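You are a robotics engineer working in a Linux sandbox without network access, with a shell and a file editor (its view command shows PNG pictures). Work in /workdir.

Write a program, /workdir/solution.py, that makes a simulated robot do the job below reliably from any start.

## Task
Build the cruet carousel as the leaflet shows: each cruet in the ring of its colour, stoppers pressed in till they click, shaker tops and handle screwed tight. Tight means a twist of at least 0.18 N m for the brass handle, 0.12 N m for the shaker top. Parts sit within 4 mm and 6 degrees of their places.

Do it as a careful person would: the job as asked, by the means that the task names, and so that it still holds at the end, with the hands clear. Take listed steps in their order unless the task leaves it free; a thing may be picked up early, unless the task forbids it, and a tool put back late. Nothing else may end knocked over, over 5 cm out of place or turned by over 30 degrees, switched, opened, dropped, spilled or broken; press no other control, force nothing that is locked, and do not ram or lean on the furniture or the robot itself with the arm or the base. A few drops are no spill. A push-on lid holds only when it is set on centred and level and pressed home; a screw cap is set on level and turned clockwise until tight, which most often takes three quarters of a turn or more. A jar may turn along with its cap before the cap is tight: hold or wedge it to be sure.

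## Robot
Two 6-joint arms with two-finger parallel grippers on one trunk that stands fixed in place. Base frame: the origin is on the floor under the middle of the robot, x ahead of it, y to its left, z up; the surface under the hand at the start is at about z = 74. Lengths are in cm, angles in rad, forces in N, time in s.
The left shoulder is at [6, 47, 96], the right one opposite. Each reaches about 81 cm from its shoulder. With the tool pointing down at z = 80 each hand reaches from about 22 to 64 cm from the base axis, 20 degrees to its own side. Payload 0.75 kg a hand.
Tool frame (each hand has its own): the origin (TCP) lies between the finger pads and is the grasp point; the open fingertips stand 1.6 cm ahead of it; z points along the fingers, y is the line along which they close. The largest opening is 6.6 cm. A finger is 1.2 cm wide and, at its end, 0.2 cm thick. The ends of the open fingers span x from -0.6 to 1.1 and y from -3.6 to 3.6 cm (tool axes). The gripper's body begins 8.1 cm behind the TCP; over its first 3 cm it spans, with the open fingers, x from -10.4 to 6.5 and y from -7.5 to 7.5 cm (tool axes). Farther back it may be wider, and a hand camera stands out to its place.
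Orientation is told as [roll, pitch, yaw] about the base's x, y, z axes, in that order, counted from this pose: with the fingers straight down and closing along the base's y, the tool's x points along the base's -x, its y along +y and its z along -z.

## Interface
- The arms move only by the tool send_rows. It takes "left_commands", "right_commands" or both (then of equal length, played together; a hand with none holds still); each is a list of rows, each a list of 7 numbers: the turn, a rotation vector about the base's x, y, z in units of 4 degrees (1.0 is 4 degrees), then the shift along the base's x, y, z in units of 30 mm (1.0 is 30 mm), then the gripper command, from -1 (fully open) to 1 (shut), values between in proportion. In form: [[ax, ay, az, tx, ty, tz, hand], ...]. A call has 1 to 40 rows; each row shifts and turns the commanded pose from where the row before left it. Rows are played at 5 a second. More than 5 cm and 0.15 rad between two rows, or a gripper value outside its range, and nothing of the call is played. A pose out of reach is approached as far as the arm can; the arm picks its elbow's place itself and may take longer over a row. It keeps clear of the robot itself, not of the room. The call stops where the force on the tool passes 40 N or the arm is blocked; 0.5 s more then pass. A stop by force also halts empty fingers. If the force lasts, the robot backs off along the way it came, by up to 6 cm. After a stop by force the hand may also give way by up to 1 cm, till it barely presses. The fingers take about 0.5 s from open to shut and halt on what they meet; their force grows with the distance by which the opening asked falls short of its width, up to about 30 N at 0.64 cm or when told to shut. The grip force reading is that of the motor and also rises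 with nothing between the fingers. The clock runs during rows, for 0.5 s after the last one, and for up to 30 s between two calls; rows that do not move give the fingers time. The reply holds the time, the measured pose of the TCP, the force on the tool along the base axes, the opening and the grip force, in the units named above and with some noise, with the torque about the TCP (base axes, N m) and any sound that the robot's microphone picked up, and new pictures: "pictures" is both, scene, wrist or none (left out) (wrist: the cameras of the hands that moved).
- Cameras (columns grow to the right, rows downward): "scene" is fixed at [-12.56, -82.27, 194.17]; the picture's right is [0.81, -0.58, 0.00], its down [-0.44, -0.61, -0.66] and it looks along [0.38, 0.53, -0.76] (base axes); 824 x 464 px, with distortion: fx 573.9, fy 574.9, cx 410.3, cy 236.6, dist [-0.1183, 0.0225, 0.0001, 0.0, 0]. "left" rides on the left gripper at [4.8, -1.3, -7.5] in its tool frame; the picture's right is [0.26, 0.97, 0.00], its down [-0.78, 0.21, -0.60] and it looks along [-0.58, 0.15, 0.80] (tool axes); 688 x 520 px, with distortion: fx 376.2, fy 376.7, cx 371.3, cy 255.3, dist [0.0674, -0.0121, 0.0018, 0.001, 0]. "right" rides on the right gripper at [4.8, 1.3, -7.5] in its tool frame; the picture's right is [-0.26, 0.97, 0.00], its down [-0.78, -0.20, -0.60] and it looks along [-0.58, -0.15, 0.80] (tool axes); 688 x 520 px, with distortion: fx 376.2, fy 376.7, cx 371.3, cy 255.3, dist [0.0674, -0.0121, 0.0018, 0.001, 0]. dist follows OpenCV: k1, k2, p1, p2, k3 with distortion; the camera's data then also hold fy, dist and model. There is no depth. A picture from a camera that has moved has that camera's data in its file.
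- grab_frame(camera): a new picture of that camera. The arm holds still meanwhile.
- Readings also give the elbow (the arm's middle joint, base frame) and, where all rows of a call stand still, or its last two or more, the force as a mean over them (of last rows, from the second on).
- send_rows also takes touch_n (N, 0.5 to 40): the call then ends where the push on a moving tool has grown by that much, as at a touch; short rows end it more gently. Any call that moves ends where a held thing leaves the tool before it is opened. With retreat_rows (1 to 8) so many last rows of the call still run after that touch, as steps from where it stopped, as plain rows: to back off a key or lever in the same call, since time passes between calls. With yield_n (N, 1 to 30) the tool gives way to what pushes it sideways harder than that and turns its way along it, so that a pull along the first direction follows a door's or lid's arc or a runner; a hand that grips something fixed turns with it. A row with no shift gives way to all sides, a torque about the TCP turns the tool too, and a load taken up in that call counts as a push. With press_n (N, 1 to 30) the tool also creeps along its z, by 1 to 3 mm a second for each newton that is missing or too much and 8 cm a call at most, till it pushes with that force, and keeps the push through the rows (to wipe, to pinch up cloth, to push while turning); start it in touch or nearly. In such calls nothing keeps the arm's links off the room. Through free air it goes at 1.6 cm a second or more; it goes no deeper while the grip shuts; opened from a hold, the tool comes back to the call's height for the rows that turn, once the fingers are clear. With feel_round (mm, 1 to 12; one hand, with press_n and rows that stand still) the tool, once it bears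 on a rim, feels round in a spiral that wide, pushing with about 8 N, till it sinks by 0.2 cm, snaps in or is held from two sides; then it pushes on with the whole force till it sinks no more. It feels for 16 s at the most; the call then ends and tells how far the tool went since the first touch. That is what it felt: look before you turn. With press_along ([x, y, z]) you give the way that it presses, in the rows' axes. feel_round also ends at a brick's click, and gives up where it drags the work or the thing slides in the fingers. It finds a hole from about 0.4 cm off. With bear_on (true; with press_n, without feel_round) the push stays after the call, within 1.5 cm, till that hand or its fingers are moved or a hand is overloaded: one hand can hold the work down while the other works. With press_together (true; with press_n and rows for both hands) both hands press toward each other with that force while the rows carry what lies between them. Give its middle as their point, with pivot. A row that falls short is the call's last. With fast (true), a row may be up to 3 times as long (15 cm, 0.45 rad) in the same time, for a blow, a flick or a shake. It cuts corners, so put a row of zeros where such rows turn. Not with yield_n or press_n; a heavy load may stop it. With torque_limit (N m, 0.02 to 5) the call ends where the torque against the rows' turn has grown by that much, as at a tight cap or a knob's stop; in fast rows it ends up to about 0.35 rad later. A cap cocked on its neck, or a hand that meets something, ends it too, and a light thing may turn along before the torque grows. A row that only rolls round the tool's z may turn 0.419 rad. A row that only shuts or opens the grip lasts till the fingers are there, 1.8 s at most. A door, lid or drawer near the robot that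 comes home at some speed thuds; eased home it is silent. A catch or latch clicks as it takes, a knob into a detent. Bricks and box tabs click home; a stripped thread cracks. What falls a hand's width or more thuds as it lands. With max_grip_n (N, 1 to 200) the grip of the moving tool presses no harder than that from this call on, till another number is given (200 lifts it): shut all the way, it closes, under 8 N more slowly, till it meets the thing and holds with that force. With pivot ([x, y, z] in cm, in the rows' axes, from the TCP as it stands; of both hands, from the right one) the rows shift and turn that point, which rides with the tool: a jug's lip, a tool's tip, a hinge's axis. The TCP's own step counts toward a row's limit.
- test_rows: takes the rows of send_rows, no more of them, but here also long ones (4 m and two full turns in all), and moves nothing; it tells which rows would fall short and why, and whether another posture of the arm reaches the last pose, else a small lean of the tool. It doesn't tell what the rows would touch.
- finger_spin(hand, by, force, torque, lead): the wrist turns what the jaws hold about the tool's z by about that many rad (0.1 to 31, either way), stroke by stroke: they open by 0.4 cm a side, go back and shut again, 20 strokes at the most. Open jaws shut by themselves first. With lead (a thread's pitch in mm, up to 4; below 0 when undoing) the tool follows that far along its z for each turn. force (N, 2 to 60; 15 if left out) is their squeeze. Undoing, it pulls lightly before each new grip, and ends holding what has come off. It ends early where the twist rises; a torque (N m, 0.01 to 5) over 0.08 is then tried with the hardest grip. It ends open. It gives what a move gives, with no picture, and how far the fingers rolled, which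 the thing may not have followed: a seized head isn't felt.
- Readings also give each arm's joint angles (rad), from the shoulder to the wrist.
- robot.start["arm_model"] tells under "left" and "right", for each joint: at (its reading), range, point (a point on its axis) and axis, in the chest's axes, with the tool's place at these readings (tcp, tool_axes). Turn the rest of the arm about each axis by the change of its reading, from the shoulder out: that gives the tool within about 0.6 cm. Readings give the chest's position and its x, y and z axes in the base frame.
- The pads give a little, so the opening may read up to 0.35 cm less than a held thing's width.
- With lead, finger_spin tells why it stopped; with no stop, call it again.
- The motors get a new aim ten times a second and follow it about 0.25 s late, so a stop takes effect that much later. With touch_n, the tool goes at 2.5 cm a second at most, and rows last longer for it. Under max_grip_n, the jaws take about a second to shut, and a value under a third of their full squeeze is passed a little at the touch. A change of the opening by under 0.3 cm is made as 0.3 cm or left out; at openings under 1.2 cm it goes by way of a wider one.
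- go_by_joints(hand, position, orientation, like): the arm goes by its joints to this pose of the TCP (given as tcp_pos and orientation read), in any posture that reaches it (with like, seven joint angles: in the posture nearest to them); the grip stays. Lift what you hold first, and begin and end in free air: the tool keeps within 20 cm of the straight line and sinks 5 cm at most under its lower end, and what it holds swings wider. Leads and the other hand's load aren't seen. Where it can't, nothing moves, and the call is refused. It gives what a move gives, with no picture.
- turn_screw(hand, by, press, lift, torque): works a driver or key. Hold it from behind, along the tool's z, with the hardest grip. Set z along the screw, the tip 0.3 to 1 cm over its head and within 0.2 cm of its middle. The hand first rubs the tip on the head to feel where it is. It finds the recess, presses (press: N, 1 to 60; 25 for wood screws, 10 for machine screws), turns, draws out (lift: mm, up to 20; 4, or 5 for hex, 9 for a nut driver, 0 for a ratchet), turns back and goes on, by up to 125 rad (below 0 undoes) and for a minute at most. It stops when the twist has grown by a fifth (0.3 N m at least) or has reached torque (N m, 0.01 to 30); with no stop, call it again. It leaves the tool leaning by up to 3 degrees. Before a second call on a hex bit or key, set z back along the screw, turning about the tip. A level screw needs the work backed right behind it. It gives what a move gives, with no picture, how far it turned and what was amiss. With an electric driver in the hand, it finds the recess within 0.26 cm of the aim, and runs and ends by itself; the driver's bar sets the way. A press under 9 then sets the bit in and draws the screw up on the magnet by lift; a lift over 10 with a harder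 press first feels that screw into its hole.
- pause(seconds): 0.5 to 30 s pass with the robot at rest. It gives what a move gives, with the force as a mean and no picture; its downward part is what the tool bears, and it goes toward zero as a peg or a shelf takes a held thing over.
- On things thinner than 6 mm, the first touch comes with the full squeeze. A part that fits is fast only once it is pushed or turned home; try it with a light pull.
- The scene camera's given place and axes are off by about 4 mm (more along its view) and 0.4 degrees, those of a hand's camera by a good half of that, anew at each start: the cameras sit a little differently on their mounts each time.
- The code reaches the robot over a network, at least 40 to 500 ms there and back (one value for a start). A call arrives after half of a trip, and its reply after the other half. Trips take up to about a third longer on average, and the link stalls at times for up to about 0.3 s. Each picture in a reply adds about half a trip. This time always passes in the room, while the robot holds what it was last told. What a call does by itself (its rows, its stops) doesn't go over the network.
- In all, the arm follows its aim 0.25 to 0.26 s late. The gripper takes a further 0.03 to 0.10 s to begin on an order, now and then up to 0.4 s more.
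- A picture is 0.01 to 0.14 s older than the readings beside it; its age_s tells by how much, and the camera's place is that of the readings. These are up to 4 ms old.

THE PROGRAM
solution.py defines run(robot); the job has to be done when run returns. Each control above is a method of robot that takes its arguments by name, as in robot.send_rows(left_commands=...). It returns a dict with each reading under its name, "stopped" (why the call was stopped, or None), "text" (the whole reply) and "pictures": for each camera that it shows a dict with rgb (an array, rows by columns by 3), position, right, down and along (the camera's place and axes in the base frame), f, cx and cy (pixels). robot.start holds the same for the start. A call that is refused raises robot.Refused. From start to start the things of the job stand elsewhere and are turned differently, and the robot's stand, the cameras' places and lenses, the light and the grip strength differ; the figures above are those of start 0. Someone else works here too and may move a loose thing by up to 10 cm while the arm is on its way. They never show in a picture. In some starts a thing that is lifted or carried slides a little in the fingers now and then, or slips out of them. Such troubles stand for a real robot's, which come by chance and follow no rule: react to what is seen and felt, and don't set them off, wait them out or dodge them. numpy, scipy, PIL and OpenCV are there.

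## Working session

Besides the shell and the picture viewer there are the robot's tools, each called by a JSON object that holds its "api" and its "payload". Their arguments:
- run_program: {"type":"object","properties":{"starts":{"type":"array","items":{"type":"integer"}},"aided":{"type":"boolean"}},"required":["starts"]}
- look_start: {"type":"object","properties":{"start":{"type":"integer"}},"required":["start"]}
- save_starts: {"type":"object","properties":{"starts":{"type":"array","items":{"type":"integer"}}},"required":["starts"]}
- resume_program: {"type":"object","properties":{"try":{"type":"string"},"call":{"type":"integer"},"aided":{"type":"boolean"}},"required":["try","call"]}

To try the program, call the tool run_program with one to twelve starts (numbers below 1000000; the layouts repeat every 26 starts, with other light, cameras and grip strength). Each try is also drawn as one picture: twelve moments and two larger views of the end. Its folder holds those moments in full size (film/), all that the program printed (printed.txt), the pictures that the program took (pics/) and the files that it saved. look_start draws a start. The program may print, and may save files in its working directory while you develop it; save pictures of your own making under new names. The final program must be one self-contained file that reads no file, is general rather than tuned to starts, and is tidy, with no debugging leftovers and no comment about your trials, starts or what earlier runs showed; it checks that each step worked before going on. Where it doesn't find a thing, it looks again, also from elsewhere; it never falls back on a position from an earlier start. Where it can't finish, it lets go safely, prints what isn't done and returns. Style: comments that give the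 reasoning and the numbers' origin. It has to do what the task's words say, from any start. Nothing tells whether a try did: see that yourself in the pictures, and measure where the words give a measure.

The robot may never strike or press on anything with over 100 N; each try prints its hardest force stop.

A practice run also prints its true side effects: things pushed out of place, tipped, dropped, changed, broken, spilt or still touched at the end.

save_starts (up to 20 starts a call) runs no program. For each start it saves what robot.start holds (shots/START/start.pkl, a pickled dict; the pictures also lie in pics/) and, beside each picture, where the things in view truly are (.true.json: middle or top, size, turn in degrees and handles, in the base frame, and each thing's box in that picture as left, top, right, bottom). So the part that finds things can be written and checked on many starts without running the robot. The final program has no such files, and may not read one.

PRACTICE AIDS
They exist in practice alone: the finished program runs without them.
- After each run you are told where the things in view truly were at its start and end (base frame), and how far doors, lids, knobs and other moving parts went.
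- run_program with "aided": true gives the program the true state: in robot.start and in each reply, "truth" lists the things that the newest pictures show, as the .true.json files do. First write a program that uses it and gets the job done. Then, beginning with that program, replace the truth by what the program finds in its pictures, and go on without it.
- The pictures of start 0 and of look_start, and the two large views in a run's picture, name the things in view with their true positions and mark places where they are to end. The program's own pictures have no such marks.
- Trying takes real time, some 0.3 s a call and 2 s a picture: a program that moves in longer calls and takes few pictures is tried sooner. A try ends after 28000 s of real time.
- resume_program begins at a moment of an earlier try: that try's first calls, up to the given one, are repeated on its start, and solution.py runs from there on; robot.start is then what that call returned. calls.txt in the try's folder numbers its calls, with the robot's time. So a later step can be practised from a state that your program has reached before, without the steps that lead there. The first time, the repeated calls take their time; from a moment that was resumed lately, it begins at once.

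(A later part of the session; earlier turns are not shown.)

```bash
cd /workdir; cat src/d_shape.py; cat dev/wrap.py
```

```text
class Shape:
    """A solid of revolution: its section as (radius, height) corners, going out, up and back in.

    rims lists the corners that show as crisp circles (all, if left out); limbs tells whether its
    sides show too; a hole is not solid.
    """

    def __init__(self, section, rims=None, limbs=True, solid=True):
        self.section = np.array(section, float)
        self.rims = self.section[self.section[:, 0] > 0 if rims is None else np.array(rims, int)]
        self.radius, self.height = self.section.max(axis=0)
        a, b = self.section, np.roll(self.section, -1, axis=0)
        real = (a[:, 0] > 0) | (b[:, 0] > 0)
        self.a, self.b = a[real], b[real]
        self.normals = unit((self.b - self.a)[:, ::-1] * [1.0, -1.0])
        self.limbs, self.solid = limbs, solid
        # Its outer corners and the middles between them, each with all that lies below, fill it out.
        outer = np.r_[self.section, (self.a + self.b) / 2]
        hidden = ((outer[:, None] <= outer).all(axis=2) & (outer[:, None] < outer).any(axis=2)).any(axis=1)
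        self.steps = np.unique(outer[~hidden], axis=0)

    def edges(self, eye, spacing):
        """Points and tangents of the rims and limbs, as seen from eye (all in its own axes)."""
        points, tangents = [np.zeros((0, 3))], [np.zeros((0, 3))]
        for r, z in self.rims:
            phi = np.linspace(0, 2 * math.pi, int(np.clip(2 * math.pi * r / spacing, 12, 160)), endpoint=False)
            c, s = np.cos(phi), np.sin(phi)
            points.append(np.c_[r * c, r * s, np.full(len(phi), z)])
            tangents.append(np.c_[-s, c, np.zeros(len(phi))])
        off, bearing = max(math.hypot(eye[0], eye[1]), 1e-6), math.atan2(eye[1], eye[0])
        for a, b, n in zip(self.a, self.b, self.normals) if self.limbs else ():
            cosine = (a[0] - n[1] / n[0] * (eye[2] - a[1])) / off if n[0] > 0.05 else 2.0
            if abs(cosine) < 1:
                count = max(1, int(np.linalg.norm(b - a) / spacing))
                rz = a + (b - a) * ((np.arange(count) + 0.5) / count)[:, None]
                for phi in (bearing + math.acos(cosine), bearing - math.acos(cosine)):
                    lift = np.array([heading(phi), UP])
                    points.append(rz @ lift)
                    tangents.append(np.tile(unit(b - a) @ lift, (count, 1)))
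        return np.concatenate(points), np.concatenate(tangents)

    def surface(self, count=160):
        """Points spread evenly over its faces, and their normals."""
        area = np.cumsum(np.linalg.norm(self.b - self.a, axis=1) * (self.a + self.b)[:, 0])
        k = np.arange(count)
        face = np.searchsorted(area, (k + 0.5) / count * area[-1])
        rz = self.a[face] + (self.b - self.a)[face] * (0.2 + 0.6 * (k * 0.7549 % 1))[:, None]
        out = np.c_[np.cos(k * 2.39996), np.sin(k * 2.39996)]  # the golden angle
        return np.c_[out * rz[:, :1], rz[:, 1]], np.c_[out * self.normals[face, :1], self.normals[face, 1]]

    def blocks(self, points, eye):
        """Whether the sight lines from points to eye cut one of its faces (each is a cone)."""
        d = eye - points
        far = np.linalg.norm(d, axis=1, keepdims=True)
        d = d / far
        aa = (d[:, :2] ** 2).sum(axis=1, keepdims=True)
        bb = (d[:, :2] * points[:, :2]).sum(axis=1, keepdims=True)
        cc = (points[:, :2] ** 2).sum(axis=1, keepdims=True)
        nr, nz = self.normals.T
        k0, k1 = (self.normals * self.a).sum(axis=1) - nz * points[:, 2:], -nz * d[:, 2:]
        A, B, C = nr ** 2 * aa - k1 ** 2, nr ** 2 * bb - k0 * k1, nr ** 2 * cc - k0 ** 2
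        square = B * B - A * C
        hit = np.zeros(len(points), bool)
        side = self.b - self.a
        for sign in (1.0, -1.0):
            t = (-B + sign * np.sqrt(np.maximum(square, 0))) / np.where(np.abs(A) < 1e-12, 1e-12, A)
            r = np.sqrt(np.maximum(aa * t * t + 2 * bb * t + cc, 0)) - self.a[:, 0]
            z = points[:, 2:] + t * d[:, 2:] - self.a[:, 1]
            along = (r * side[:, 0] + z * side[:, 1]) / (side ** 2).sum(axis=1)
            hit |= ((square > -1e-9) & (t > 0.06) & (t < far) & (along >= 0) & (along <= 1)
                    & (np.abs(r * nr + z * nz) < 1e-3)).any(axis=1)
        return hit


class Sphere(Shape):
    """A ball resting on its origin; only its silhouette shows."""

    def __init__(self, radius):
        angles = np.linspace(0, math.pi, 9)
        super().__init__(radius * np.c_[np.sin(angles).round(6), 1 - np.cos(angles)], rims=[])

    def edges(self, eye, spacing):
        centre = UP * self.radius
        towards, sine = unit(eye - centre), self.radius / np.linalg.norm(eye - centre)
        a = unit(np.cross(towards, [0.8, 0.6, 0.0]))
        b = np.cross(towards, a)
        phi = np.linspace(0, 2 * math.pi, int(np.clip(2 * math.pi * self.radius / spacing, 16, 80)), endpoint=False)
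        c, s = np.cos(phi)[:, None], np.sin(phi)[:, None]
        return centre + self.radius * (sine * towards + math.sqrt(1 - sine ** 2) * (c * a + s * b)), c * b - s * a


class Thing:
    """A part: its pose (origin in the middle of its underside) and its pieces, each a shape with an offset."""

    def __init__(self, kind, pose, rims_only=False):
        self.kind, self.pose = kind, pose
        self.pieces = KINDS[kind][:1] if rims_only else KINDS[kind]
        self.radius = self.pieces[0][0].radius
        self.height = self.pieces[0][0].height
        self.size = math.hypot(self.radius, self.height / 2) + 0.1  # of a sphere that holds it

    def middle(self):
        return self.pose.apply(UP * self.height / 2)

    def skin(self):
        """Points all over it, in its own axes."""
        shape = self.pieces[0][0]
        out = np.array([heading(a) for a in np.arange(20) * math.pi / 10])
        return np.concatenate([shape.surface(int(40 + 6 * self.radius ** 2))[0]] + [out * r + UP * z for r, z in shape.section])

    def upright(self):
        return self.pose.tilt() < 0.35

    def inverted(self):
        return self.pose.tilt() > math.pi - 0.35

    def away(self, point):
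        """The level distance of its middle from a point, or from many."""
        return np.linalg.norm(np.asarray(point)[..., :2] - self.middle()[:2], axis=-1)

    def posts(self):
        """Upright cylinders (x, y, radius, top) that together hold it."""
        if self.upright():
            return np.array([[*p[:2], r, p[2]] for shape, offset in self.pieces if shape.solid
                             for r, z in shape.steps for p in [self.pose.apply(offset + UP * z)]])
        tilt = self.pose.tilt()
        over = self.radius * math.sin(tilt) + 0.15 * self.height * abs(math.cos(tilt))
        return np.array([[*p[:2], self.radius, p[2] + over]
                         for p in self.pose.apply(np.outer(np.linspace(0.15, 0.85, 4) * self.height, UP))])

    def blocks(self, points, eye):
        points, eye = self.pose.local(points), self.pose.local(eye)
        near = np.linalg.norm(np.cross(unit(eye - points), UP * self.height / 2 - points), axis=1) < self.size
        hit = np.zeros(len(points), bool)
        if near.any():
            for shape, offset in self.pieces:
                if shape.solid:
                    hit[near] |= shape.blocks(points[near] - offset, eye - offset)
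        return hit

    def visible(self, points, view, others):
        keep = view.in_sight(points)
        for thing in [self] + [t for t in others if t is not self]:
            if keep.any() and (thing is self or thing.may_hide(self, view.pose.p)):
                keep[keep] = ~thing.blocks(points[keep], view.pose.p)
        return keep

    def may_hide(self, other, eye):
        a, b = self.middle() - eye, other.middle() - eye
        near, far = np.linalg.norm(a), np.linalg.norm(b)
        return (near - self.size < far + other.size
                and np.linalg.norm(a / near - b / far) < 1.3 * (self.size / near + other.size / far))

    def colours(self, views, others=(), piece=0):
        """Colours from all over one piece's visible surface, as shares of the cameras' white."""
        shape, offset = self.pieces[piece]
        points, normals = shape.surface()
        points, normals = self.pose.apply(points + offset), normals @ self.pose.R.T
        colours = [np.zeros((0, 3))]
        for view in views:
            facing = points[np.sum(unit(view.pose.p - points) * normals, axis=1) > 0.4]
            facing = facing[self.visible(facing, view, others)]
            if len(facing):
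                colours.append(view.sample(view.project(facing)) / view.chain.white)
        return np.concatenate(colours)

    def glint(self, views, others=()):
        """How much a ball's mirror image of the lamp stands out from all round it (up to about 1).

        From any side that image lies at the ball's focus, half its radius above its middle. A sharp
        one stands out by three quarters of white.
        """
        focus, rises = self.pose.p + UP * 1.5, []
        ring = np.array([0.5 * heading(a)[:2] for a in np.arange(12) * math.pi / 6])
        offsets = shift_grid(X_AXIS, Y_AXIS, 0.33, 0.08)[:, None, :2] + np.r_[np.zeros((1, 2)), ring]
        for view in views:
            if view.may_show(focus, 0.0) and self.visible(self.pose.p[None] + UP * 2.0, view, others)[0]:
                pixels = view.project(focus) + offsets * view.focal / view.pose.local(focus)[2]
                pale = (view.sample(pixels) / view.chain.white).min(axis=-1)
                rises.append((pale[:, 0] - pale[:, 1:].max(axis=1)).max())
        # In some views a hand shades the lamp.
        return float(np.percentile(rises, 70)) / 0.75 if rises else 0.0

    def outline(self, view, others=(), pixels=5.0):
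        """Its visible edges in a view, about that many pixels apart: points and picture normals."""
        eye = self.pose.local(view.pose.p)
        if not view.may_show(self.middle(), self.size):
            return np.zeros((0, 3)), np.zeros((0, 2))
        spacing = pixels * max(np.linalg.norm(eye), 6.0) / view.focal[0]
        parts = [shape.edges(eye - offset, spacing) for shape, offset in self.pieces]
        points = self.pose.apply(np.concatenate([p + offset for (p, _), (_, offset) in zip(parts, self.pieces)]))
        tangents = np.concatenate([t for _, t in parts]) @ self.pose.R.T
        keep = self.visible(points, view, others)
        points, tangents = points[keep], tangents[keep]
        along = unit(view.project(points + 0.01 * tangents) - view.project(points))
        return points, along[:, ::-1] * [1.0, -1.0]


def edge_strength(view, pixels, normals, reach):
    """Colour contrast across each edge, at offsets of half a pixel out to reach on both sides."""
    steps = np.arange(-2 * reach - 2, 2 * reach + 3) * 0.5
    line = pixels[:, None] + steps[None, :, None] * normals[:, None]
    aside = normals[:, None, ::-1] * [1.5, -1.5]
    colours = view.sample(np.stack([line - aside, line, line + aside])).mean(axis=0)
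    # Dividing by the brightness's root keeps edges in the shade comparable with those in the light.
    change = colours[:, 4:] - colours[:, :-4]
    return np.linalg.norm(change, axis=2) / np.sqrt(colours[:, 2:-2].mean(axis=2) + 15.0), steps[2:-2]


def nearest_edges(view, pixels, normals, reach):
    """For each predicted edge the offset (px) of the best edge near it, and how clear that is (0..1)."""
    strength, steps = edge_strength(view, pixels, normals, int(math.ceil(reach)) + 1)
    mid = strength[:, 1:-1]
    peak = (mid >= strength[:, :-2]) & (mid > strength[:, 2:])
    clear = mid ** 2 / (mid ** 2 + 0.9 ** 2)  # the grain alone gives about 0.3
    merit = np.where(peak, clear * np.sqrt(np.sqrt(mid)) * np.exp(-(steps[1:-1] / reach) ** 2), 0.0)
    k, rows = merit.argmax(axis=1), np.arange(len(pixels))
    left, top, right = (strength[rows, k + i] for i in range(3))
    offset = steps[k + 1] + 0.25 * (left - right) / np.minimum(left - 2 * top + right, -1e-6)
    found = merit[rows, k] > 0
    return np.where(found, offset, 0.0), np.where(found, clear[rows, k], 0.0)


def edge_equations(thing, view, others, reach):
    """Edge misses of a thing in a view: (change with its twist, misses in px, weights, points)."""
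    points, normals = thing.outline(view, others)
    if len(points) < 4:
        return np.zeros((0, 6)), np.zeros(0), np.zeros(0), np.zeros((0, 3))
    # Nearer than 20 cm, the sections' own error of some 0.3 mm outgrows a pixel.
    reach *= np.clip(20.0 / np.linalg.norm(thing.middle() - view.pose.p), 1.0, 2.0)
    offset, clear = nearest_edges(view, view.project(points), normals, reach)
    across = np.einsum("ni,nij->nj", normals, view.by_point(points))
    weight = clear / (1 + (offset / (0.35 * reach + 0.3)) ** 2) ** 2
    return np.c_[across, np.cross(points - thing.pose.p, across)], offset, weight, points


def fit(loose, views, others=(), reaches=(8, 5, 3, 2, 2), close=False):
    """Moves things until their edges lie on those of the pictures; returns for each the share that do.

    loose lists (things, spread): these things may be off together, about the first one's origin, by
    six sizes (cm, rad) along the base axes, or by twists given as rows. Each view may be off by the
    half millimetre that the calibration leaves. In close work, though, places count as the working
    hand sees them: its view, the first, stays, and the others are shifted to agree with it.
    """
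    bases = [np.diag(spread) if np.ndim(spread) == 1 else np.array(spread) for _, spread in loose]
    bases = [basis[np.abs(basis).sum(axis=1) > 0] for basis in bases]
    ends = np.cumsum([0] + [len(basis) for basis in bases])
    twists = {thing: np.zeros((ends[-1], 6)) for group, _ in loose for thing in group}
    for (group, _), basis, first in zip(loose, bases, ends):
        for thing in group:
            swing = np.cross(basis[:, 3:], thing.pose.p - group[0].pose.p)
            twists[thing][first:first + len(basis)] = np.c_[basis[:, :3] + swing, basis[:, 3:]]
    total, others = np.zeros(ends[-1]), list(dict.fromkeys([*twists, *others]))
    gives = [0.0] + [0.1] * (len(views) - 1) if close else [0.05] * len(views)
    drifts = np.zeros((len(views), 3))
    for reach in reaches:
        H, g, solutions = np.eye(len(total)), -total, []
        tally = {thing: np.array([0.0, 5.0]) for thing in twists}
        for view, give, drift in zip(views, gives, drifts):
            N = np.zeros((len(total) + 4,) * 2)
            for thing, twist in twists.items():
                J, offset, weight, _ = edge_equations(thing, view, others, reach)
                A = np.c_[J[:, :3] * give, J @ twist.T, offset]
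                N += A.T @ (A * weight[:, None])
                tally[thing] += weight.sum(), len(weight)
            N[:3, -1] -= drift
            solutions.append(np.linalg.solve(N[:3, :3] + np.eye(3), N[:3, 3:]))
            N = N[3:, 3:] - N[3:, :3] @ solutions[-1]
            H, g = H + N[:-1, :-1], g + N[:-1, -1]
        step = np.linalg.solve(H, g)
        total = total + step
        for thing, twist in twists.items():
            thing.pose = thing.pose.moved(step @ twist)
        for view, give, drift, solved in zip(views, gives, drifts, solutions) if close else ():
            drift += solved @ np.r_[-step, 1.0]
            view.shift(give * solved @ np.r_[step, -1.0])
    # A ball mirrors its surroundings, so its faint edge says little about whether it is there.
    return {thing: thing.glint(views, others) if thing.kind == "ball" else good / count
            for thing, (good, count) in tally.items()}


def showing_through(thing, host, views, others):
    """The share that shows of those of the host's edges which the thing would hide if it were there."""
    good, count = 0.0, 5.0
    for view in views:
        points, normals = host.outline(view, [other for other in others if other is not thing], 3.0)
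        behind = thing.blocks(points, view.pose.p)
        if behind.sum() > 3:
            offset, clear = nearest_edges(view, view.project(points[behind]), normals[behind], 2)
            good, count = good + (clear / (1 + offset ** 2) ** 2).sum(), count + behind.sum()
    return good / count


def shift_grid(first, second, reach, step):
    """Twists that shift along two directions by up to reach."""
    ticks = np.arange(-round(reach / step), round(reach / step) + 1) * step
    return np.array([np.r_[a * first + b * second, 0, 0, 0] for a in ticks for b in ticks if math.hypot(a, b) <= reach])


def best_twist(things, twists, views, others):
    """Of many small motions about the first thing's origin the one that matches best, and how well (0..1)."""
    origin, others = things[0].pose.p, list(dict.fromkeys([*things, *others]))
    turns = Rotation.from_rotvec(twists[:, 3:]).as_matrix()
    score, count = np.zeros(len(twists)), 1
    for view in views:
        points, normals = (np.concatenate(part) for part in zip(*[thing.outline(view, others, 8.0) for thing in things]))
        if len(points):
            pixels = view.project((points - origin) @ turns.transpose(0, 2, 1) + origin + twists[:, None, :3])
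            across, along = (np.sum((np.sqrt(view.sample(pixels + d) + 15) - np.sqrt(view.sample(pixels - d) + 15)) ** 2, axis=-1)
                             for d in (1.3 * normals, normals[:, ::-1] * [1.3, -1.3]))
            score, count = score + (across / (across + 3 * along + 0.3)).sum(axis=1), count + len(points)
    # Chance moves the score by a quarter of the count's root; a motion has to gain more than that.
    size = np.linalg.norm(twists, axis=1)
    best = np.argmax(score - 0.6 * math.sqrt(count) * np.sqrt(size / size.max()))
    return twists[best], score[best] / (count + 10)


def scan(things, twists, views, others=()):
    """Moves things by the best of these twists.

    This finds the right edges where fit, which goes to the nearest ones, would settle on wrong ones.
    """
    twist, origin = best_twist(things, twists, views, others)[0], things[0].pose.p
    for thing in things:
        thing.pose = Pose(origin + twist[:3], turn(twist[3:])) @ thing.pose.shifted(-origin)


# ---------------------------------------------------------------- development wrapper
import pickle as _pk, time as _tm, os as _os, glob as _gl, sys as _sy, traceback as _tb, resource as _rs
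np.set_printoptions(precision=2, suppress=True, linewidth=220)
class _Late(BaseException): pass
class _D: troubles = 0; until = 1e18; n = 0; link = None; depth = 0; pending = None; f = None; job = None; last = ''
def _log(*a):
    if _D.f is None: _D.f = open('log.txt', 'w')
    print('%4d %6.1f %s' % (_D.n, _D.link.reply['t'] if _D.link else 0, ' ' * _D.depth) + ' '.join(str(x) for x in a), file=_D.f, flush=True)
def _sh(x):
    if isinstance(x, Arm): return x.side[0].upper()
    if isinstance(x, Thing): return '%s%s' % (x.kind, x.pose.p) + ('' if x.pose.tilt() < .03 else '/%.0fdeg' % math.degrees(x.pose.tilt()))
    if isinstance(x, Pose): return '%s/%.2f' % (x.p, math.acos(np.clip(-x.R[2, 2], -1, 1)))
    if isinstance(x, Seat): return 'seat%s' % x.place()
    if isinstance(x, Plan): return 'plan(%.2f %s %s)' % (x.merit, x.arm and x.arm.side[0], x.grip and '%.2f' % math.acos(np.clip(-x.grip.R[2, 2], -1, 1)))
    if isinstance(x, Stroke): return 'stroke(%.2f %s %s %.2f %s)' % (x.merit, x.arm and x.arm.side[0], x.thing and x.thing.kind, x.angle, x.start and _sh(x.start))
    if isinstance(x, (float, np.floating)): return '%.2f' % x
    if isinstance(x, np.ndarray): return str(x) if x.ndim == 1 else '.'
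    if isinstance(x, (list, tuple)): return '[%s]' % ' '.join(map(_sh, x)) if len(x) < 4 else '[%d]' % len(x)
    if isinstance(x, (View, Chart)): return 'v'
    return str(x)
def _trace(cls, names, after=None):
    for name in names.split():
        if not hasattr(cls, name): continue
        def make(fn, name):
            def wrapped(self, *a, **k):
                _log('>' + name, *map(_sh, ((self,) if isinstance(self, Arm) else ()) + a)); _D.depth += 1; c = _tm.process_time()
                try: r = fn(self, *a, **k)
                finally: _D.depth -= 1
                c = _tm.process_time() - c
                if r is not None or c > 5: _log('<' + name, _sh(r), 'cpu %.0f' % c if c > 2 else '')
                return r
            return wrapped
        setattr(cls, name, make(getattr(cls, name), name))
def _after(cls, names, fn):
    for name in names.split():
        def make(old, name):
            def wrapped(self, *a, **k):
                r = old(self, *a, **k); s = fn(self, r, *a, **k)
                if s: _log('.' + name, s)
                return r
            return wrapped
        if hasattr(cls, name): setattr(cls, name, make(getattr(cls, name), name))
def _miss(arm, goal):
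    pt = arm.hold.p if arm.held else np.zeros(3)
    return '%s miss %s F %s' % (_sh(arm), np.round(10 * (arm.pose().apply(pt) - goal.apply(pt)), 1), np.array(arm.reading('wrist_force')))
_after(Arm, 'approach push', lambda s, r, g, *a, **k: _miss(s, g) + ' z %.2f' % g.p[2])
_after(Arm, 'bear', lambda s, r, p, f, **k: _miss(s, p[-1]) + ' n %d f %.0f w %.2f tw %.3f' % (len(p), np.linalg.norm(f), s.opening, np.dot(s.reading('ft_torque'), s.read_pose().R[:, 2]) / s.read_pose().R[2, 2]))
_after(Arm, 'shut', lambda s, r, *a: 'w %.2f grip %.1f' % (s.opening, s.reading('finger_force')))
_after(Hands, 'look', lambda s, r, arm, *a: '%s hold %s tilt %.1f w %.2f' % (r, arm.hold.p, math.degrees(arm.held_pose().tilt()), arm.opening))
_after(Carousel, 'measure', lambda s, r, v, t, seat: '%s %s off %s tilt %.1f' % (t.kind, r, np.round(10 * (t.pose.p - seat.place()), 1), math.degrees(t.pose.tilt())))
_after(Scout, 'take_stock', lambda s, r: ' '.join(_sh(t) for t in s.bench.things))
_after(Bench, 'watch', lambda s, r, *a: s.observer and _sh(s.observer) + _sh(s.observer.pose()) or 'none')
_after(Carousel, 'read_rings', lambda s, r, *a: str(s.rings))
_trace(Scout, 'take_stock spot miss')
_after(Wrench, 'turn', lambda s, r, *a: 'turned %.2f stiff %.2f push %.0f loose %s' % (s.seat.turned, s.stiff, s.push, s.seat.loose))
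_trace(Bench, 'park')
_trace(Hands, 'pick let_go insert mount put_down put_back set_up')
_trace(Turner, 'hover_over drag spin_stroke bring_round screw_stroke screw press')
_trace(Job, 'review overview free_hand')
_look0, _fit0, _call0 = Arm.look, fit, Link.call
def _look(self):
    v = _look0(self); v.n, v.side = _D.n, self.side
    with open('views.pkl', 'ab') as f:
        _pk.dump(dict(n=v.n, side=v.side, q=v.q, tool=(v.read_tool.p, v.read_tool.R), opening=v.opening, read=(v.read.p, v.read.R), focal=v.focal, centre=v.centre, dist=v.dist), f)
    return v
Arm.look = _look
def fit(loose, views, others=(), *a, **k):
    before = [g[0].pose.p.copy() for g, _ in loose]
    r = _fit0(loose, views, others, *a, **k)
    if len(views) <= 4:
        _log('  fit', ' '.join('%s %.2f' % (t.kind[:4], x) for t, x in r.items()), *[np.round(10 * (g[0].pose.p - b), 1) for (g, _), b in zip(loose, before)])
        _D.pending = dict(views=[(v.n, v.side, [(p.p, p.R) for p, _ in v.other_hands]) for v in views], arms={x.side: (x.chain.errors.copy(), x.chain.white) for x in _D.job.bench.arms},
                          things=[(t.kind, t.pose.p.copy(), t.pose.R.copy(), t in r) for t in dict.fromkeys([*r, *others])])
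    return r
def _call(self, name, **k):
    _D.link = self
    if _D.pending:
        with open('fits.pkl', 'ab') as f: _pk.dump(_D.pending, f)
        _D.pending = None
    if _tm.time() > _D.until: _D.until += 1e9; raise _Late()
    _D.n += 1
    r = _call0(self, name, **k)
    odd = [l for l in r['text'].splitlines() if l.startswith('heard')] + ([r['stopped']] if r['stopped'] else [])
    if odd: _log('!!', *odd)
    with open('calls.pkl', 'ab') as f: _pk.dump((_D.n, name, k, {a: b for a, b in r.items() if a != 'pictures'}), f)
    return r
Link.call = _call
def print(*a, _p=print, **k):
    if 'file' not in k: _log('PRINT', *a); a = ('[%d]' % _D.n,) + a
    _p(*a, **k)
class _P(_pk.Pickler):
    def persistent_id(self, o):
        if isinstance(o, type) and globals().get(o.__name__) is o: return ('class', o.__name__)
        if o is _D.link.robot: return ('robot', 0)
        for k, v in KINDS.items():
            if o is v: return ('kind', k)
class _U(_pk.Unpickler):
    def persistent_load(self, i):
        return globals()[i[1]] if i[0] == 'class' else _D.robot if i[0] == 'robot' else KINDS[i[1]]
_run0 = run
def run(robot):
    _D.robot = robot
    first = 0
    if robot.start['t'] > 0:
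        key = np.r_[robot.start['left_tcp_pos'], robot.start['right_tcp_pos'], robot.start['t'] / 10]
        def far(f): return np.linalg.norm(np.array(_os.path.basename(f)[:-4].split('_')[3:], float) - key)
        f = min(sorted(_gl.glob('/workdir/runs/*/st/s_*.pkl'), reverse=True), key=far)
        first, _D.n, job = _U(open(f, 'rb')).load(); job.bench.link.reply.update(robot.start)
        print('resumed', f[14:34], 'gap %.2f' % far(f))
    else:
        job = Job(robot)
    _D.job, _D.link = job, job.bench.link
    _os.makedirs('st', exist_ok=True)
    cfg = eval(open('/workdir/dev/cfg').read()); start = int(_os.getcwd().split('start')[-1])
    _D.until = _tm.time() + 60 * cfg.get('minutes', 70); _D.k = first; mode = cfg.get(start, '')
    advance = Job.advance
    def stepped(self):
        R = _D.link.reply; R.pop('pictures', None)
        key = np.r_[R['left_tcp_pos'], R['right_tcp_pos'], R['t'] / 10]
        with open('st/s_%d_%d_%s.pkl' % (_D.k, _D.n, '_'.join('%.2f' % x for x in key)), 'wb') as f: _P(f).dump((_D.k, _D.n, job))
        what = self.steps_left()[0][0] if self.checked else 'check'
        _log('== STEP', _D.k, what, 'cpu %.0f' % _tm.process_time(), 'MB', _rs.getrusage(0).ru_maxrss // 1024, 'min %.1f' % ((_tm.time() - t0) / 60)); _D.k += 1
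        if what == cfg.get('stop') or _D.troubles > cfg.get('troubles', 7): raise _Late()
        try:
            if not (mode and _experiment(self, mode, what)): advance(self)
        except Trouble: _D.troubles += 1; raise
        except Exception:
            _D.troubles += 3
            _log(_tb.format_exc()); raise Trouble('CRASH ' + _tb.format_exc()[-300:])
    Job.advance = stepped; t0 = _tm.time(); Job.__new__ = lambda *a: job; Job.__init__ = lambda *a: None
    try: _run0(robot)
    except _Late: print('wrapper stop')
    _log('== END cpu %.0f' % _tm.process_time(), 'MB', _rs.getrusage(0).ru_maxrss // 1024, 'min %.1f' % ((_tm.time() - t0) / 60))
def _lay(job, thing, flip):
    for yaws in (np.arange(12) * math.pi / 6,):
        spots = job.free_spots(thing)
        if flip: frames = [f for s in spots for f in frames_at(s + UP * thing.height, -UP)]
        else: frames = [f for s in spots[:2] for y in yaws for p in [resting(thing.kind, rests(thing.kind)[1], s, y)] for f in frames_at(p.p, p.R[:, 2])]
        plan = job.bench.plan(thing, frames, 3.0); _log('lay', _sh(plan))
        if plan.sound():
            job.pick(thing, plan); job.put_down(plan.arm, plan.put, (plan.put @ plan.grip).R); return True
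def _experiment(job, mode, what):
    if mode == 'presslid' and what == 'mount a stopper' and not hasattr(job, 'did'):
        job.did = 1; lid = [t for t in job.carousel.seats if t.kind == 'lid'][0]
        try: job.press(lid); print('LID CLICKED')
        except Trouble as e: print('LID:', e)
        return True
    if mode.startswith('topple') and what == 'place the foot':
        for word in mode.split()[1:]:
            kind = word.rstrip('!'); _log('== TOPPLE', word)
            for stage in range(7):
                try:
                    for arm in job.bench.arms:
                        if stage: job.free_hand(arm)
                    job.scout.find(job.missing([kind]))
                    thing = min(job.unmounted(kind), key=lambda t: t.pose.R[2, 2])
                    if stage == 0:
                        if thing.upright(): _lay(job, thing, False)
                        if word[-1] == '!': _lay(job, thing, True)
                        job.scout.miss(thing)
                    elif thing.upright(): print('UP', word, stage); break
                    else: job.set_up(thing)
                except (Trouble, ValueError) as e: print('topple', word, stage, repr(e))
        raise _Late()
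```

```bash
cd /workdir/dev; cat lg v.py tr.py ed.py dev.sh build.sh; ls ../runs | tail -30; ls ../runs/027_start9; nproc; free -g
```

```text
#!/bin/bash
# lg 027.8 from to : log excerpt
awk -v a=$2 -v b=$3 '$1>=a && $1<=b' /workdir/runs/${1/./_start}/log.txt | grep -v -E "free_hand|>park|>overview|<overview|>let_go|>review" | cut -c1-${W:-175} | sed -E 's/ +/ /g'
from tools import *
def allp(f):
    out=[]
    with open(f,'rb') as h:
        while True:
            try: out.append(pickle.load(h))
            except EOFError: return out
class Run:
    def __init__(self,name):
        self.dir=glob.glob(f'/workdir/runs/{name}')[0]; self.s=int(self.dir.split('start')[1])
        self.meta={d['n']:d for d in allp(self.dir+'/views.pkl')}; self.fits=allp(self.dir+'/fits.pkl') if os.path.exists(self.dir+'/fits.pkl') else []
        self.st=start_of(self.s%26); self.C={h:Chain(self.st,h) for h in('left','right')}
        if self.fits: self.use(self.fits[0])
    def calls(self): return {c[0]:c for c in allp(self.dir+'/calls.pkl')}
    def use(self,F):
        for h,c in self.C.items(): c.errors,c.white=F['arms'][h]
    def view(self,n):
        d=self.meta[n]; R=d['read'][1]; f=sorted(glob.glob(self.dir+'/pics/*.png'),key=lambda x:int(os.path.basename(x).split('_')[0]))[-len(self.meta):][list(self.meta).index(n)]
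        assert d['side'] in f; rgb=cv2.imread(f)[:,:,::-1]
        pic=dict(rgb=rgb,position=d['read'][0],right=R[:,0],down=R[:,1],along=R[:,2],f=d['focal'][0],fy=d['focal'][1],cx=d['centre'][0],cy=d['centre'][1],dist=d['dist'])
        v=View(pic,self.C[d['side']],d['q'],Pose(*d['tool']),d['opening']); v.h=d['side']; v.n=n; return v
    def snap(self,n):
        F=[f for f in self.fits if max(v[0] for v in f['views'])<=n][-1]; self.use(F)
        V=[self.view(v[0]) for v in F['views']]
        for v,m in zip(V,F['views']): v.other_hands=[(Pose(*p),hand_hulls(V[0].opening)) for p in m[2]]
        T=[Thing(k,Pose(p,R)) for k,p,R,_ in F['things']]
        return V,T,[t for t,x in zip(T,F['things']) if x[3]]
    def job(self,step):
        import lib
        f=glob.glob(f'{self.dir}/st/s_{step}_*.pkl')[0]
        class U(pickle.Unpickler):
            def persistent_load(s,i): return getattr(lib,i[1]) if i[0]=='class' else None if i[0]=='robot' else KINDS[i[1]]
        return U(open(f,'rb')).load()[2]
if __name__=='__main__':
    ims=[]; half=float(sys.argv[1])
    for a in sys.argv[2:]:
        name,ns=a.split(':'); R=Run(name.replace('.','_start'))
        for n in map(int,ns.split(',')):
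            V,T,L=R.snap(n)
            for v in V[:2]:
                for things in ((),T):
                    im=zoom(v,L[0].middle(),half,320,things) if half else (overlay(v,T) if things else None)
                    if im is not None: cv2.putText(im,f'{name}:{v.n}{v.h[0]}',(3,12),0,.45,(0,255,255),1); ims.append(im)
    cv2.imwrite('/workdir/v/a.png',mont(ims,4 if half else 2))
from v import *
R=Run(sys.argv[1].replace('.','_start')); C=R.calls(); a,b=int(sys.argv[2]),int(sys.argv[3]); last=None
for n in range(a,b+1):
    if n in C and C[n][1]=='grab_frame' and C[n][3].get('truth'):
        T=C[n][3]['truth']; T=T['things'] if isinstance(T,dict) else T
        o=' '.join('%s%s/%s'%(t['name'].split()[-1][:4] if 'shaker' not in t['name'].split()[-1] else t['name'][:4],t['centre'],[v for k,v in t.items() if 'turn' in k or 'yaw' in k][0]) for t in T if any(k in t['name'] for k in sys.argv[4:]) and t['centre'][2]>float(os.environ.get('Z',0)))
        if o and o!=last: print(n,o)
        last=o or last
def sub(f,a,b,cnt=1):
    f='/workdir/src/'+f if '/' not in f else f
    s=open(f).read(); assert s.count(a)>=1,(f,a); assert cnt!=1 or s.count(a)==1,(f,a,s.count(a)); open(f,'w').write(s.replace(a,b))
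def cut(f,a,b,new):
    f='/workdir/src/'+f if '/' not in f else f
    s=open(f).read(); assert s.count(a)==1,(f,a,s.count(a)); i=s.index(a); j=s.index(b,i) if b else len(s); open(f,'w').write(s[:i]+new+s[j:])
#!/bin/bash
# dev.sh "{'minutes':60, 'stop':'mount a lid', START:'mode'}": builds solution.py with the development wrapper
cd /workdir; cat src/[a-z]_*.py > dev/lib.py; cat dev/lib.py dev/wrap.py > solution.py; echo "${1:-dict()}" > dev/cfg; python -m py_compile solution.py
#!/bin/bash
cd /workdir; cat src/[a-y]_*.py > dev/lib.py; cat dev/lib.py ${1:-src/z_run.py} > solution.py
021_start1
022_start1
023_start1
024_start1
025_start0
025_start1
025_start19
025_start24
025_start3
025_start9
026_start0
026_start1
026_start10
026_start18
026_start19
026_start20
026_start24
026_start4
026_start5
026_start9
027_start11
027_start12
027_start19
027_start2
027_start20
027_start3
027_start6
027_start7
027_start8
027_start9
calls.pkl
calls.txt
film
film.png
fits.pkl
log.txt
pics
printed.txt
solution.py
st
views.pkl
2
               total        used        free      shared  buff/cache   available
Mem:               3           0           3           0           0           3
Swap:              0           0           0
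```

```bash
cd /workdir/runs; for s in 2 3 6 7 8 9 11 12 19 20; do echo "--- $s"; grep -E "PRINT|== END" 027_start$s/log.txt | cut -c1-140 | sed -E 's/ +/ /g'; done
```

```text
--- 2
 630 1101.0 PRINT LID: the stopper has not clicked
 830 1495.1 PRINT The carousel is built.
 830 1495.1 == END cpu 114 MB 289 min 56.3
--- 3
 704 1266.3 PRINT Looking again, since the top is not where it was.
 809 1473.5 PRINT Looking again, since the top is not where it was.
 835 1515.3 PRINT Looking again, since the fingers missed the top.
 923 1686.4 PRINT The carousel is built.
 923 1686.4 == END cpu 125 MB 294 min 60.7
--- 6
 286 579.0 PRINT Looking again, since the collar slipped out of the hand.
 836 1749.8 PRINT The carousel is built.
 836 1749.8 == END cpu 99 MB 294 min 62.1
--- 7
 349 610.9 PRINT Looking again, since the hand met something on its way down to the handle.
 361 639.9 PRINT Looking again, since stopped in row 24 (right hand): the arm was blocked; the commanded pose is now the measured one.
 717 1289.6 PRINT LID: the stopper has not clicked
 769 1390.0 PRINT Looking again, since the fingers missed the stopper.
 823 1493.0 PRINT Looking again, since a lid can't be found.
 875 1615.1 PRINT Looking again, since a lid can't be found.
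 927 1736.2 PRINT Looking again, since there is no clear grip for the lid.
 937 1775.0 PRINT Looking again, since there is no clear grip for the lid.
 947 1789.9 PRINT Looking again, since there is no clear grip for the lid.
 947 1789.9 PRINT wrapper stop
 947 1789.9 == END cpu 202 MB 292 min 63.4
--- 8
 175 316.3 PRINT Looking again, since the ball does not lie in the hand as it should.
 176 318.2 PRINT Looking again, since there is no place for the ball.
 177 319.1 PRINT Looking again, since there is no place for the ball.
 178 320.0 PRINT Looking again, since there is no place for the ball.
 179 321.0 PRINT Looking again, since there is no place for the ball.
 180 321.9 PRINT Looking again, since there is no place for the ball.
 181 322.8 PRINT Looking again, since there is no place for the ball.
 182 323.8 PRINT Looking again, since there is no place for the ball.
 182 323.8 PRINT wrapper stop
 182 323.8 == END cpu 44 MB 276 min 10.9
--- 9
 392 796.0 PRINT Looking again, since the hand met something on its way down to the handle.
 737 1492.9 PRINT Looking again, since the lid is not where it was.
 788 1595.6 PRINT Looking again, since there is no clear grip for the vinegar.
 798 1619.7 PRINT Looking again, since there is no clear grip for the vinegar.
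 808 1638.2 PRINT Looking again, since there is no clear grip for the vinegar.
 818 1656.5 PRINT Looking again, since there is no clear grip for the vinegar.
 828 1675.4 PRINT Looking again, since there is no clear grip for the vinegar.
 838 1694.7 PRINT Looking again, since there is no clear grip for the vinegar.
 838 1694.7 PRINT wrapper stop
 838 1694.7 == END cpu 119 MB 283 min 54.5
--- 11
 277 520.4 PRINT Looking again, since the collar slipped out of the hand.
 542 1041.0 PRINT Looking again, since the salt is not where it was.
 955 1880.5 PRINT wrapper stop
 955 1880.5 == END cpu 122 MB 293 min 68.1
--- 12
 253 483.5 PRINT Looking again, since the platter slipped out of the hand.
 496 937.1 PRINT Looking again, since the handle turns without getting tight.
 693 1297.6 PRINT Looking again, since the hand met something on its way down to the lid.
 807 1519.3 PRINT Looking again, since a vinegar can't be found.
 923 1777.8 PRINT Looking again, since a vinegar can't be found.
 975 1893.1 PRINT Looking again, since a vinegar can't be found.
1000 1959.9 PRINT wrapper stop
1000 1959.9 == END cpu 219 MB 286 min 68.0
--- 19
 80 165.5 PRINT Looking again, since the fingers missed the cage.
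 345 639.7 PRINT Looking again, since the hand met something on its way down to the handle.
 481 917.6 PRINT Looking again, since the hand met something on its way down to the handle.
 513 980.6 PRINT Looking again, since the hand met something on its way down to the handle.
 766 1456.8 PRINT Looking again, since the hand met something on its way down to the vinegar.
1014 1965.3 PRINT wrapper stop
1014 1965.3 == END cpu 109 MB 274 min 68.0
--- 20
 825 1547.2 PRINT The carousel is built.
 825 1547.2 == END cpu 119 MB 306 min 54.4
```

```bash
cd /workdir/dev; ./lg 027.9 560 760 | grep -v "fit " | cut -c1-150
```

```text
 560 1152.6 .shut w 2.48 grip 33.1
 561 1154.4 .bear R miss [-0.6 -1.3 0. ] F [14.4 13.5 0.3] n 1 f 2 w 2.48 tw -0.017
 562 1156.8 .bear R miss [-1.1 -1.2 -0. ] F [10.4 9. -1.7] n 3 f 2 w 2.48 tw -0.057
 563 1159.0 .bear R miss [-1.9 -0.8 -0.1] F [ 9.8 9.7 -1.7] n 3 f 2 w 2.48 tw -0.084
 564 1161.3 .bear R miss [-2.6 -1.2 -0. ] F [-1.6 -2.7 -3.9] n 3 f 2 w 2.48 tw -0.083
 565 1163.7 .bear R miss [-2.2 -0.5 -0. ] F [-4.8 -6.5 -4. ] n 3 f 2 w 2.51 tw -0.131
 566 1166.0 .bear R miss [-2.2 -0.1 0.2] F [-3.8 -5.7 -1.9] n 3 f 2 w 2.51 tw -0.082
 566 1166.0 .turn turned 37.80 stiff 0.00 push 2 loose True
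 569 1170.4 >screw_stroke handle[47.18 -4.91 81.92]
 569 1170.4 <screw_stroke stroke(1.66 r handle -2.20 [47.21 -4.99 87.82]/0.20) 
 569 1170.4 >hover_over R handle[47.18 -4.91 81.92] [32] 3.50
 569 1170.4 .watch L[46.04 10.02 94.82]/0.55
 572 1176.6 .measure handle True off [ 0. -0.1 1.2] tilt 0.1
 572 1176.6 <hover_over [-0.06 -0.13 -0.04] 
 573 1179.4 .push R miss [-1. 0.9 -5.8] F [13.2 13.7 0.2] z 90.78
 574 1181.2 .push R miss [ 0.2 -0.9 3.2] F [11.8 10.7 0.9] z 88.28
 575 1182.8 .push R miss [ 0.4 -0.7 2.4] F [0.2 0. 2.5] z 87.78
 576 1184.0 .push R miss [ 0.7 -0.9 0.9] F [-2.3 -2.1 0.7] z 87.78
 577 1185.2 .shut w 2.51 grip 33.1
 578 1187.1 .bear R miss [-0.1 -0.1 -0. ] F [11. 10.9 3.5] n 1 f 2 w 2.51 tw 0.055
 579 1189.4 .bear R miss [-0.4 0. 0.2] F [6.1 5.4 0.3] n 3 f 2 w 2.51 tw -0.051
 580 1191.6 .bear R miss [-0.7 0.1 0.1] F [11.1 11.3 3.6] n 3 f 2 w 2.51 tw -0.102
 581 1193.9 .bear R miss [-1. 0.3 0.1] F [ 0.2 -1. 3.1] n 3 f 2 w 2.51 tw -0.085
 582 1196.2 .bear R miss [-0.9 0.5 0.2] F [-4.4 -6.4 2.8] n 3 f 2 w 2.51 tw 0.014
 583 1198.5 .bear R miss [-3.2 1.4 0.4] F [-6.8 -9.1 2.4] n 3 f 2 w 2.49 tw 0.149
 583 1198.5 .turn turned 39.97 stiff 0.00 push 2 loose True
 586 1202.9 >screw_stroke handle[47.12 -5.04 81.88]
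 586 1202.9 <screw_stroke stroke(1.66 r handle -2.50 [47.2 -5.18 87.8 ]/0.30) 
 586 1202.9 >hover_over R handle[47.12 -5.04 81.88] [37] 3.50
 586 1202.9 .watch L[46.04 10.02 94.82]/0.55
 589 1209.3 .measure handle True off [0.1 0. 0.7] tilt 0.1
 589 1209.3 <hover_over [ 0.01 0.04 -0.05] 
 590 1212.3 .push R miss [-0.4 0.6 -5.6] F [12.4 11.8 0.5] z 90.75
 591 1214.0 .push R miss [-1.9 0.3 -1.1] F [13.5 12.8 -0.4] z 88.25
 592 1215.3 .push R miss [ 1.3 -0.4 2.6] F [-4.5 -3.9 0.7] z 87.75
 593 1216.4 .push R miss [ 0.1 -0.8 -0.8] F [3. 2. 2.] z 87.75
 594 1217.6 .shut w 2.49 grip 33.4
 595 1219.5 .bear R miss [-0. -0.4 -0.2] F [11.5 9.2 2.6] n 1 f 2 w 2.49 tw 0.150
 596 1221.3 .bear R miss [-0.2 -0.2 0. ] F [11.2 9.8 1.6] n 1 f 2 w 2.49 tw 0.252
 597 1223.2 .bear R miss [-0.2 -0.2 -0. ] F [10.2 10.7 2.8] n 1 f 2 w 2.49 tw 0.218
 598 1225.0 .bear R miss [-0.4 -0.2 0.1] F [11.7 10. 1.3] n 1 f 2 w 2.49 tw 0.176
 599 1227.0 .bear R miss [-0.4 -0.2 0.1] F [10.4 9. 2.2] n 1 f 2 w 2.49 tw 0.197
 600 1228.9 .bear R miss [-0.4 -0.3 -0.2] F [10.7 9.7 1.6] n 1 f 2 w 2.49 tw 0.259
 601 1230.8 .bear R miss [-0.4 -0.1 -0.2] F [10.5 8. 1.4] n 1 f 2 w 2.49 tw 0.348
 602 1232.6 .bear R miss [-0.5 -0. -0.1] F [7.4 6.9 1. ] n 1 f 2 w 2.49 tw 0.449
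 602 1232.6 .turn turned 40.53 stiff 0.28 push 2 loose False
 605 1236.7 <screw None cpu 10
 605 1236.7 == STEP 17 check cpu 69 MB 283 min 39.1
 616 1256.1 .measure handle True off [ 0.5 0.6 -0.5] tilt 0.1
 616 1256.1 == STEP 18 mount a soy cpu 70 MB 283 min 39.6
 616 1256.1 >mount salt[ 52.86 -48.53 74.5 ] seat[40.66 -7.37 78.58] plan(2.43 r 0.00)
 616 1256.1 >pick salt[ 52.86 -48.53 74.5 ] plan(2.43 r 0.00)
 619 1264.4 .push R miss [-0. 0.5 0.8] F [-0.6 0.5 2. ] z 81.60
 620 1266.5 .push R miss [-0.6 0.3 1.8] F [1.3 0.5 2.9] z 78.60
 621 1268.2 .push R miss [-3. -0.2 -2. ] F [-7.7 0. 0.9] z 78.10
 622 1269.5 .shut w 3.82 grip 32.6
 623 1270.8 >insert R seat[40.66 -7.37 78.58] .
 624 1274.7 .watch L[33.96 11.16 92.62]/0.54
 626 1281.1 .approach R miss [0.2 0.9 1.4] F [1.6 1.3 2.6] z 83.73
 628 1281.1 .look True hold [0.13 0.01 3.4 ] tilt 0.3 w 3.82
 629 1284.8 .approach R miss [ 1. -0.2 1.4] F [0.8 1.1 2.8] z 83.20
 630 1286.0 .push R miss [-0.1 0.5 -0.5] F [1.8 1.6 1.7] z 82.35
 631 1287.2 .push R miss [0.3 0.5 1.5] F [-1.6 -1.6 5.2] z 81.83
 636 1291.8 .measure salt True off [-0.1 -0. 0.1] tilt 0.2
 636 1291.8 == STEP 19 mount a soy cpu 72 MB 283 min 40.9
 636 1291.8 >mount pepper[ 55.62 -25.39 74.5 ] seat[ 47.33 -11.88 78.58] plan(2.29 r 0.00)
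 636 1291.8 >pick pepper[ 55.62 -25.39 74.5 ] plan(2.29 r 0.00)
 639 1300.5 .push R miss [-0.4 1.2 -1.1] F [1.9 1. 2.9] z 81.60
 640 1302.6 .push R miss [-0.8 -1. 1.5] F [1.5 0.7 2.5] z 78.60
 641 1304.2 .push R miss [-1.1 -3.1 -3.4] F [-9.6 -6.1 2.4] z 78.10
 642 1306.0 .shut w 3.84 grip 32.7
 643 1307.3 >insert R seat[ 47.33 -11.88 78.58] .
 644 1309.2 .watch L[39.57 6.49 92.91]/0.54
 646 1314.2 .approach R miss [1.1 0.4 5.7] F [0. 0.2 1.3] z 83.60
 648 1314.2 .look True hold [ 0.2 -0.04 3.25] tilt 0.8 w 3.84
 649 1317.7 .approach R miss [-0.3 0.3 0.8] F [1.2 1.5 2.5] z 82.99
 650 1319.0 .push R miss [-2.7 -1.5 -2.3] F [-8.6 -6.8 0.2] z 82.14
 651 1320.1 .push R miss [-0.6 -0.1 2.2] F [-7.1 -7.8 4.7] z 81.62
 656 1324.5 .measure pepper True off [-0.7 -0.8 0. ] tilt 0.5
 656 1324.5 == STEP 20 mount a soy cpu 73 MB 283 min 42.1
 656 1324.5 >mount chilli[ 62.63 -23.52 74.5 ] seat[42.97 0.38 78.58] plan(1.93 r 0.45)
 656 1324.5 >pick chilli[ 62.63 -23.52 74.5 ] plan(1.93 r 0.45)
 660 1334.8 .push R miss [ 2.1 -1.3 7. ] F [1.6 0.8 2.3] z 82.05
 661 1337.1 .push R miss [-0.3 0.5 1.3] F [2.3 0.2 2.7] z 79.05
 662 1338.8 .push R miss [-2.6 -0.8 -3.5] F [-9.1 -3.8 1.6] z 78.55
 663 1340.0 .shut w 3.84 grip 33.1
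 664 1341.3 >insert R seat[42.97 0.38 78.58] .
 665 1343.9 .watch L[41.67 14.94 90.39]/0.57
 667 1351.2 .approach R miss [-0.3 -0.9 -0.3] F [1.9 1.3 2.4] z 84.07
 669 1351.2 .look True hold [ 1.43 -0.01 3.44] tilt 0.6 w 3.84
 670 1355.4 .approach R miss [ 0.2 -1. -0.7] F [-2.7 -4.1 1.1] z 83.57
 671 1356.7 .push R miss [-0.5 -0.6 0.7] F [-0.4 -1.5 1.8] z 82.72
 672 1357.7 .push R miss [0.4 0.5 2.3] F [0.3 0.5 2.6] z 82.20
 677 1362.3 .measure chilli True off [-1.2 -0.6 0.8] tilt 0.2
 677 1362.3 == STEP 21 mount a soy cpu 76 MB 283 min 43.4
 677 1362.3 >mount soy[ 71.23 -27.38 74.5 ] seat[53.67 -6.95 78.58] plan(0.82 r 0.60)
 677 1362.3 >pick soy[ 71.23 -27.38 74.5 ] plan(0.82 r 0.60)
 681 1374.1 .push R miss [-1.1 -0.4 0.5] F [-5.9 -2.9 2.2] z 82.26
 682 1376.2 .push R miss [-0.1 -0.6 -0.2] F [-2.7 -1.6 1.4] z 79.26
 683 1377.7 .push R miss [2.4 1.2 2.8] F [1.2 0.4 2.3] z 78.76
 684 1378.9 .push R miss [-0.4 0.2 -2.6] F [11.2 4.4 -1.6] z 78.76
 685 1380.7 .shut w 3.84 grip 33.0
 686 1382.5 >insert R seat[53.67 -6.95 78.58] .
 687 1386.7 .watch L[42.69 2.67 89.2 ]/0.52
 689 1393.8 .approach R miss [0.7 0.4 9.1] F [1.7 0.9 2.8] z 84.25
 691 1393.8 .look True hold [2.16 0.06 3.21] tilt 2.3 w 3.84
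 692 1397.5 .approach R miss [-0.5 -0.3 -1.4] F [1.1 1.4 2.4] z 83.64
 693 1398.8 .push R miss [-1.6 0.3 -1.5] F [-1. -0.1 1.6] z 82.79
 694 1400.0 .push R miss [0.1 1. 2.6] F [1.3 1.2 3.4] z 82.27
 699 1404.5 .measure soy True off [-0.6 -1.1 0. ] tilt 0.5
 699 1404.5 == STEP 22 mount a vinegar cpu 78 MB 283 min 44.8
 699 1404.5 >bring_round seat[50.77 0.74 78.58] R
 699 1404.5 >spin_stroke 2.94
 699 1404.5 <spin_stroke stroke(2.44 r chilli 2.74 [43.06 0.39 82.5 ]/0.15) 
 699 1404.5 >hover_over R chilli[42.78 0.32 78.58] [40] 5.60
 701 1415.8 .watch L[23.31 1.91 95.2 ]/0.56
 704 1421.0 <hover_over [ 0.02 -0.09 0.07] 
 705 1424.3 .push R miss [-1.2 0.8 -1.3] F [1.8 4.9 3.4] z 83.17
 706 1425.6 .push R miss [-1.3 1.7 0.9] F [-0.1 4.8 3.4] z 82.67
 707 1427.6 .shut w 3.89 grip 33.3
 713 1441.0 >mount vinegar[ 71.88 -32.89 74.5 ] seat[41.4 -8.57 78.65] plan(1.74 r 0.45)
 713 1441.0 >pick vinegar[ 71.88 -32.89 74.5 ] plan(1.74 r 0.45)
 717 1454.8 .push R miss [ 1.9 0.5 -0.4] F [-14.8 -3.6 0.7] z 82.25
 718 1457.0 .push R miss [ 0.6 -0.4 4.1] F [2.9 1.2 2.6] z 79.25
 719 1458.9 .push R miss [-0.8 -2. -1.5] F [2.6 0.8 1.8] z 78.75
 720 1460.2 .shut w 3.84 grip 33.0
 721 1461.5 >insert R seat[41.4 -8.57 78.65] .
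 722 1467.1 .watch L[36.58 5.05 89.64]/0.54
 724 1474.2 .approach R miss [-0.9 0.1 -0.8] F [0.8 1.4 2. ] z 84.49
 726 1474.2 .look True hold [ 1.88 -0.01 3.56] tilt 0.3 w 3.84
 727 1478.1 .approach R miss [ 1.9 -0.8 0.1] F [1.2 0.6 2.6] z 83.82
 728 1480.2 .approach R miss [-0.2 -0.3 0.4] F [1.2 0.7 2. ] z 83.82
 729 1481.4 .push R miss [-1. -0.2 0.4] F [0.8 1.6 2.1] z 82.97
 730 1482.5 .push R miss [-1.2 1.7 2.5] F [-1.4 -1.1 6.7] z 82.45
 735 1486.9 .measure vinegar True off [0.2 0.1 0.8] tilt 0.5
 735 1486.9 == STEP 23 mount a lid cpu 82 MB 283 min 47.9
 735 1486.9 >mount lid[ 52.78 -33.7 74.5 ] seat[ 48.56 -11.66 82.7 ] plan(2.29 r 0.00)
 735 1486.9 >pick lid[ 52.78 -33.7 74.5 ] plan(2.29 r 0.00)
 737 1492.9 >miss lid[ 52.47 -33.3 74.5 ]
 737 1492.9 PRINT Looking again, since the lid is not where it was.
 737 1492.9 == STEP 24 check cpu 83 MB 283 min 48.1
 748 1512.4 .measure handle True off [-0.1 -0.1 -0.1] tilt 0.1
 748 1512.4 .measure salt True off [ 0.5 0. -0.8] tilt 0.2
 748 1512.4 .measure pepper True off [ 0.4 0.4 -0.3] tilt 0.2
 748 1512.4 .measure chilli True off [-0.1 -0.1 0.7] tilt 0.3
 748 1512.4 .measure soy True off [-0.3 -0.2 -0.1] tilt 0.5
 748 1512.4 .measure vinegar False off [-0.6 -0.8 -0.2] tilt 0.7
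 748 1512.4 >miss vinegar[41.18 -8.46 78.61]
 748 1512.4 .measure vinegar False off [-0.4 -0.5 -0.1] tilt 0.3
 748 1512.4 == STEP 25 mount a vinegar cpu 84 MB 283 min 48.8
 756 1527.1 >spot v vinegar 1
 756 1527.1 <spot [] cpu 4
```

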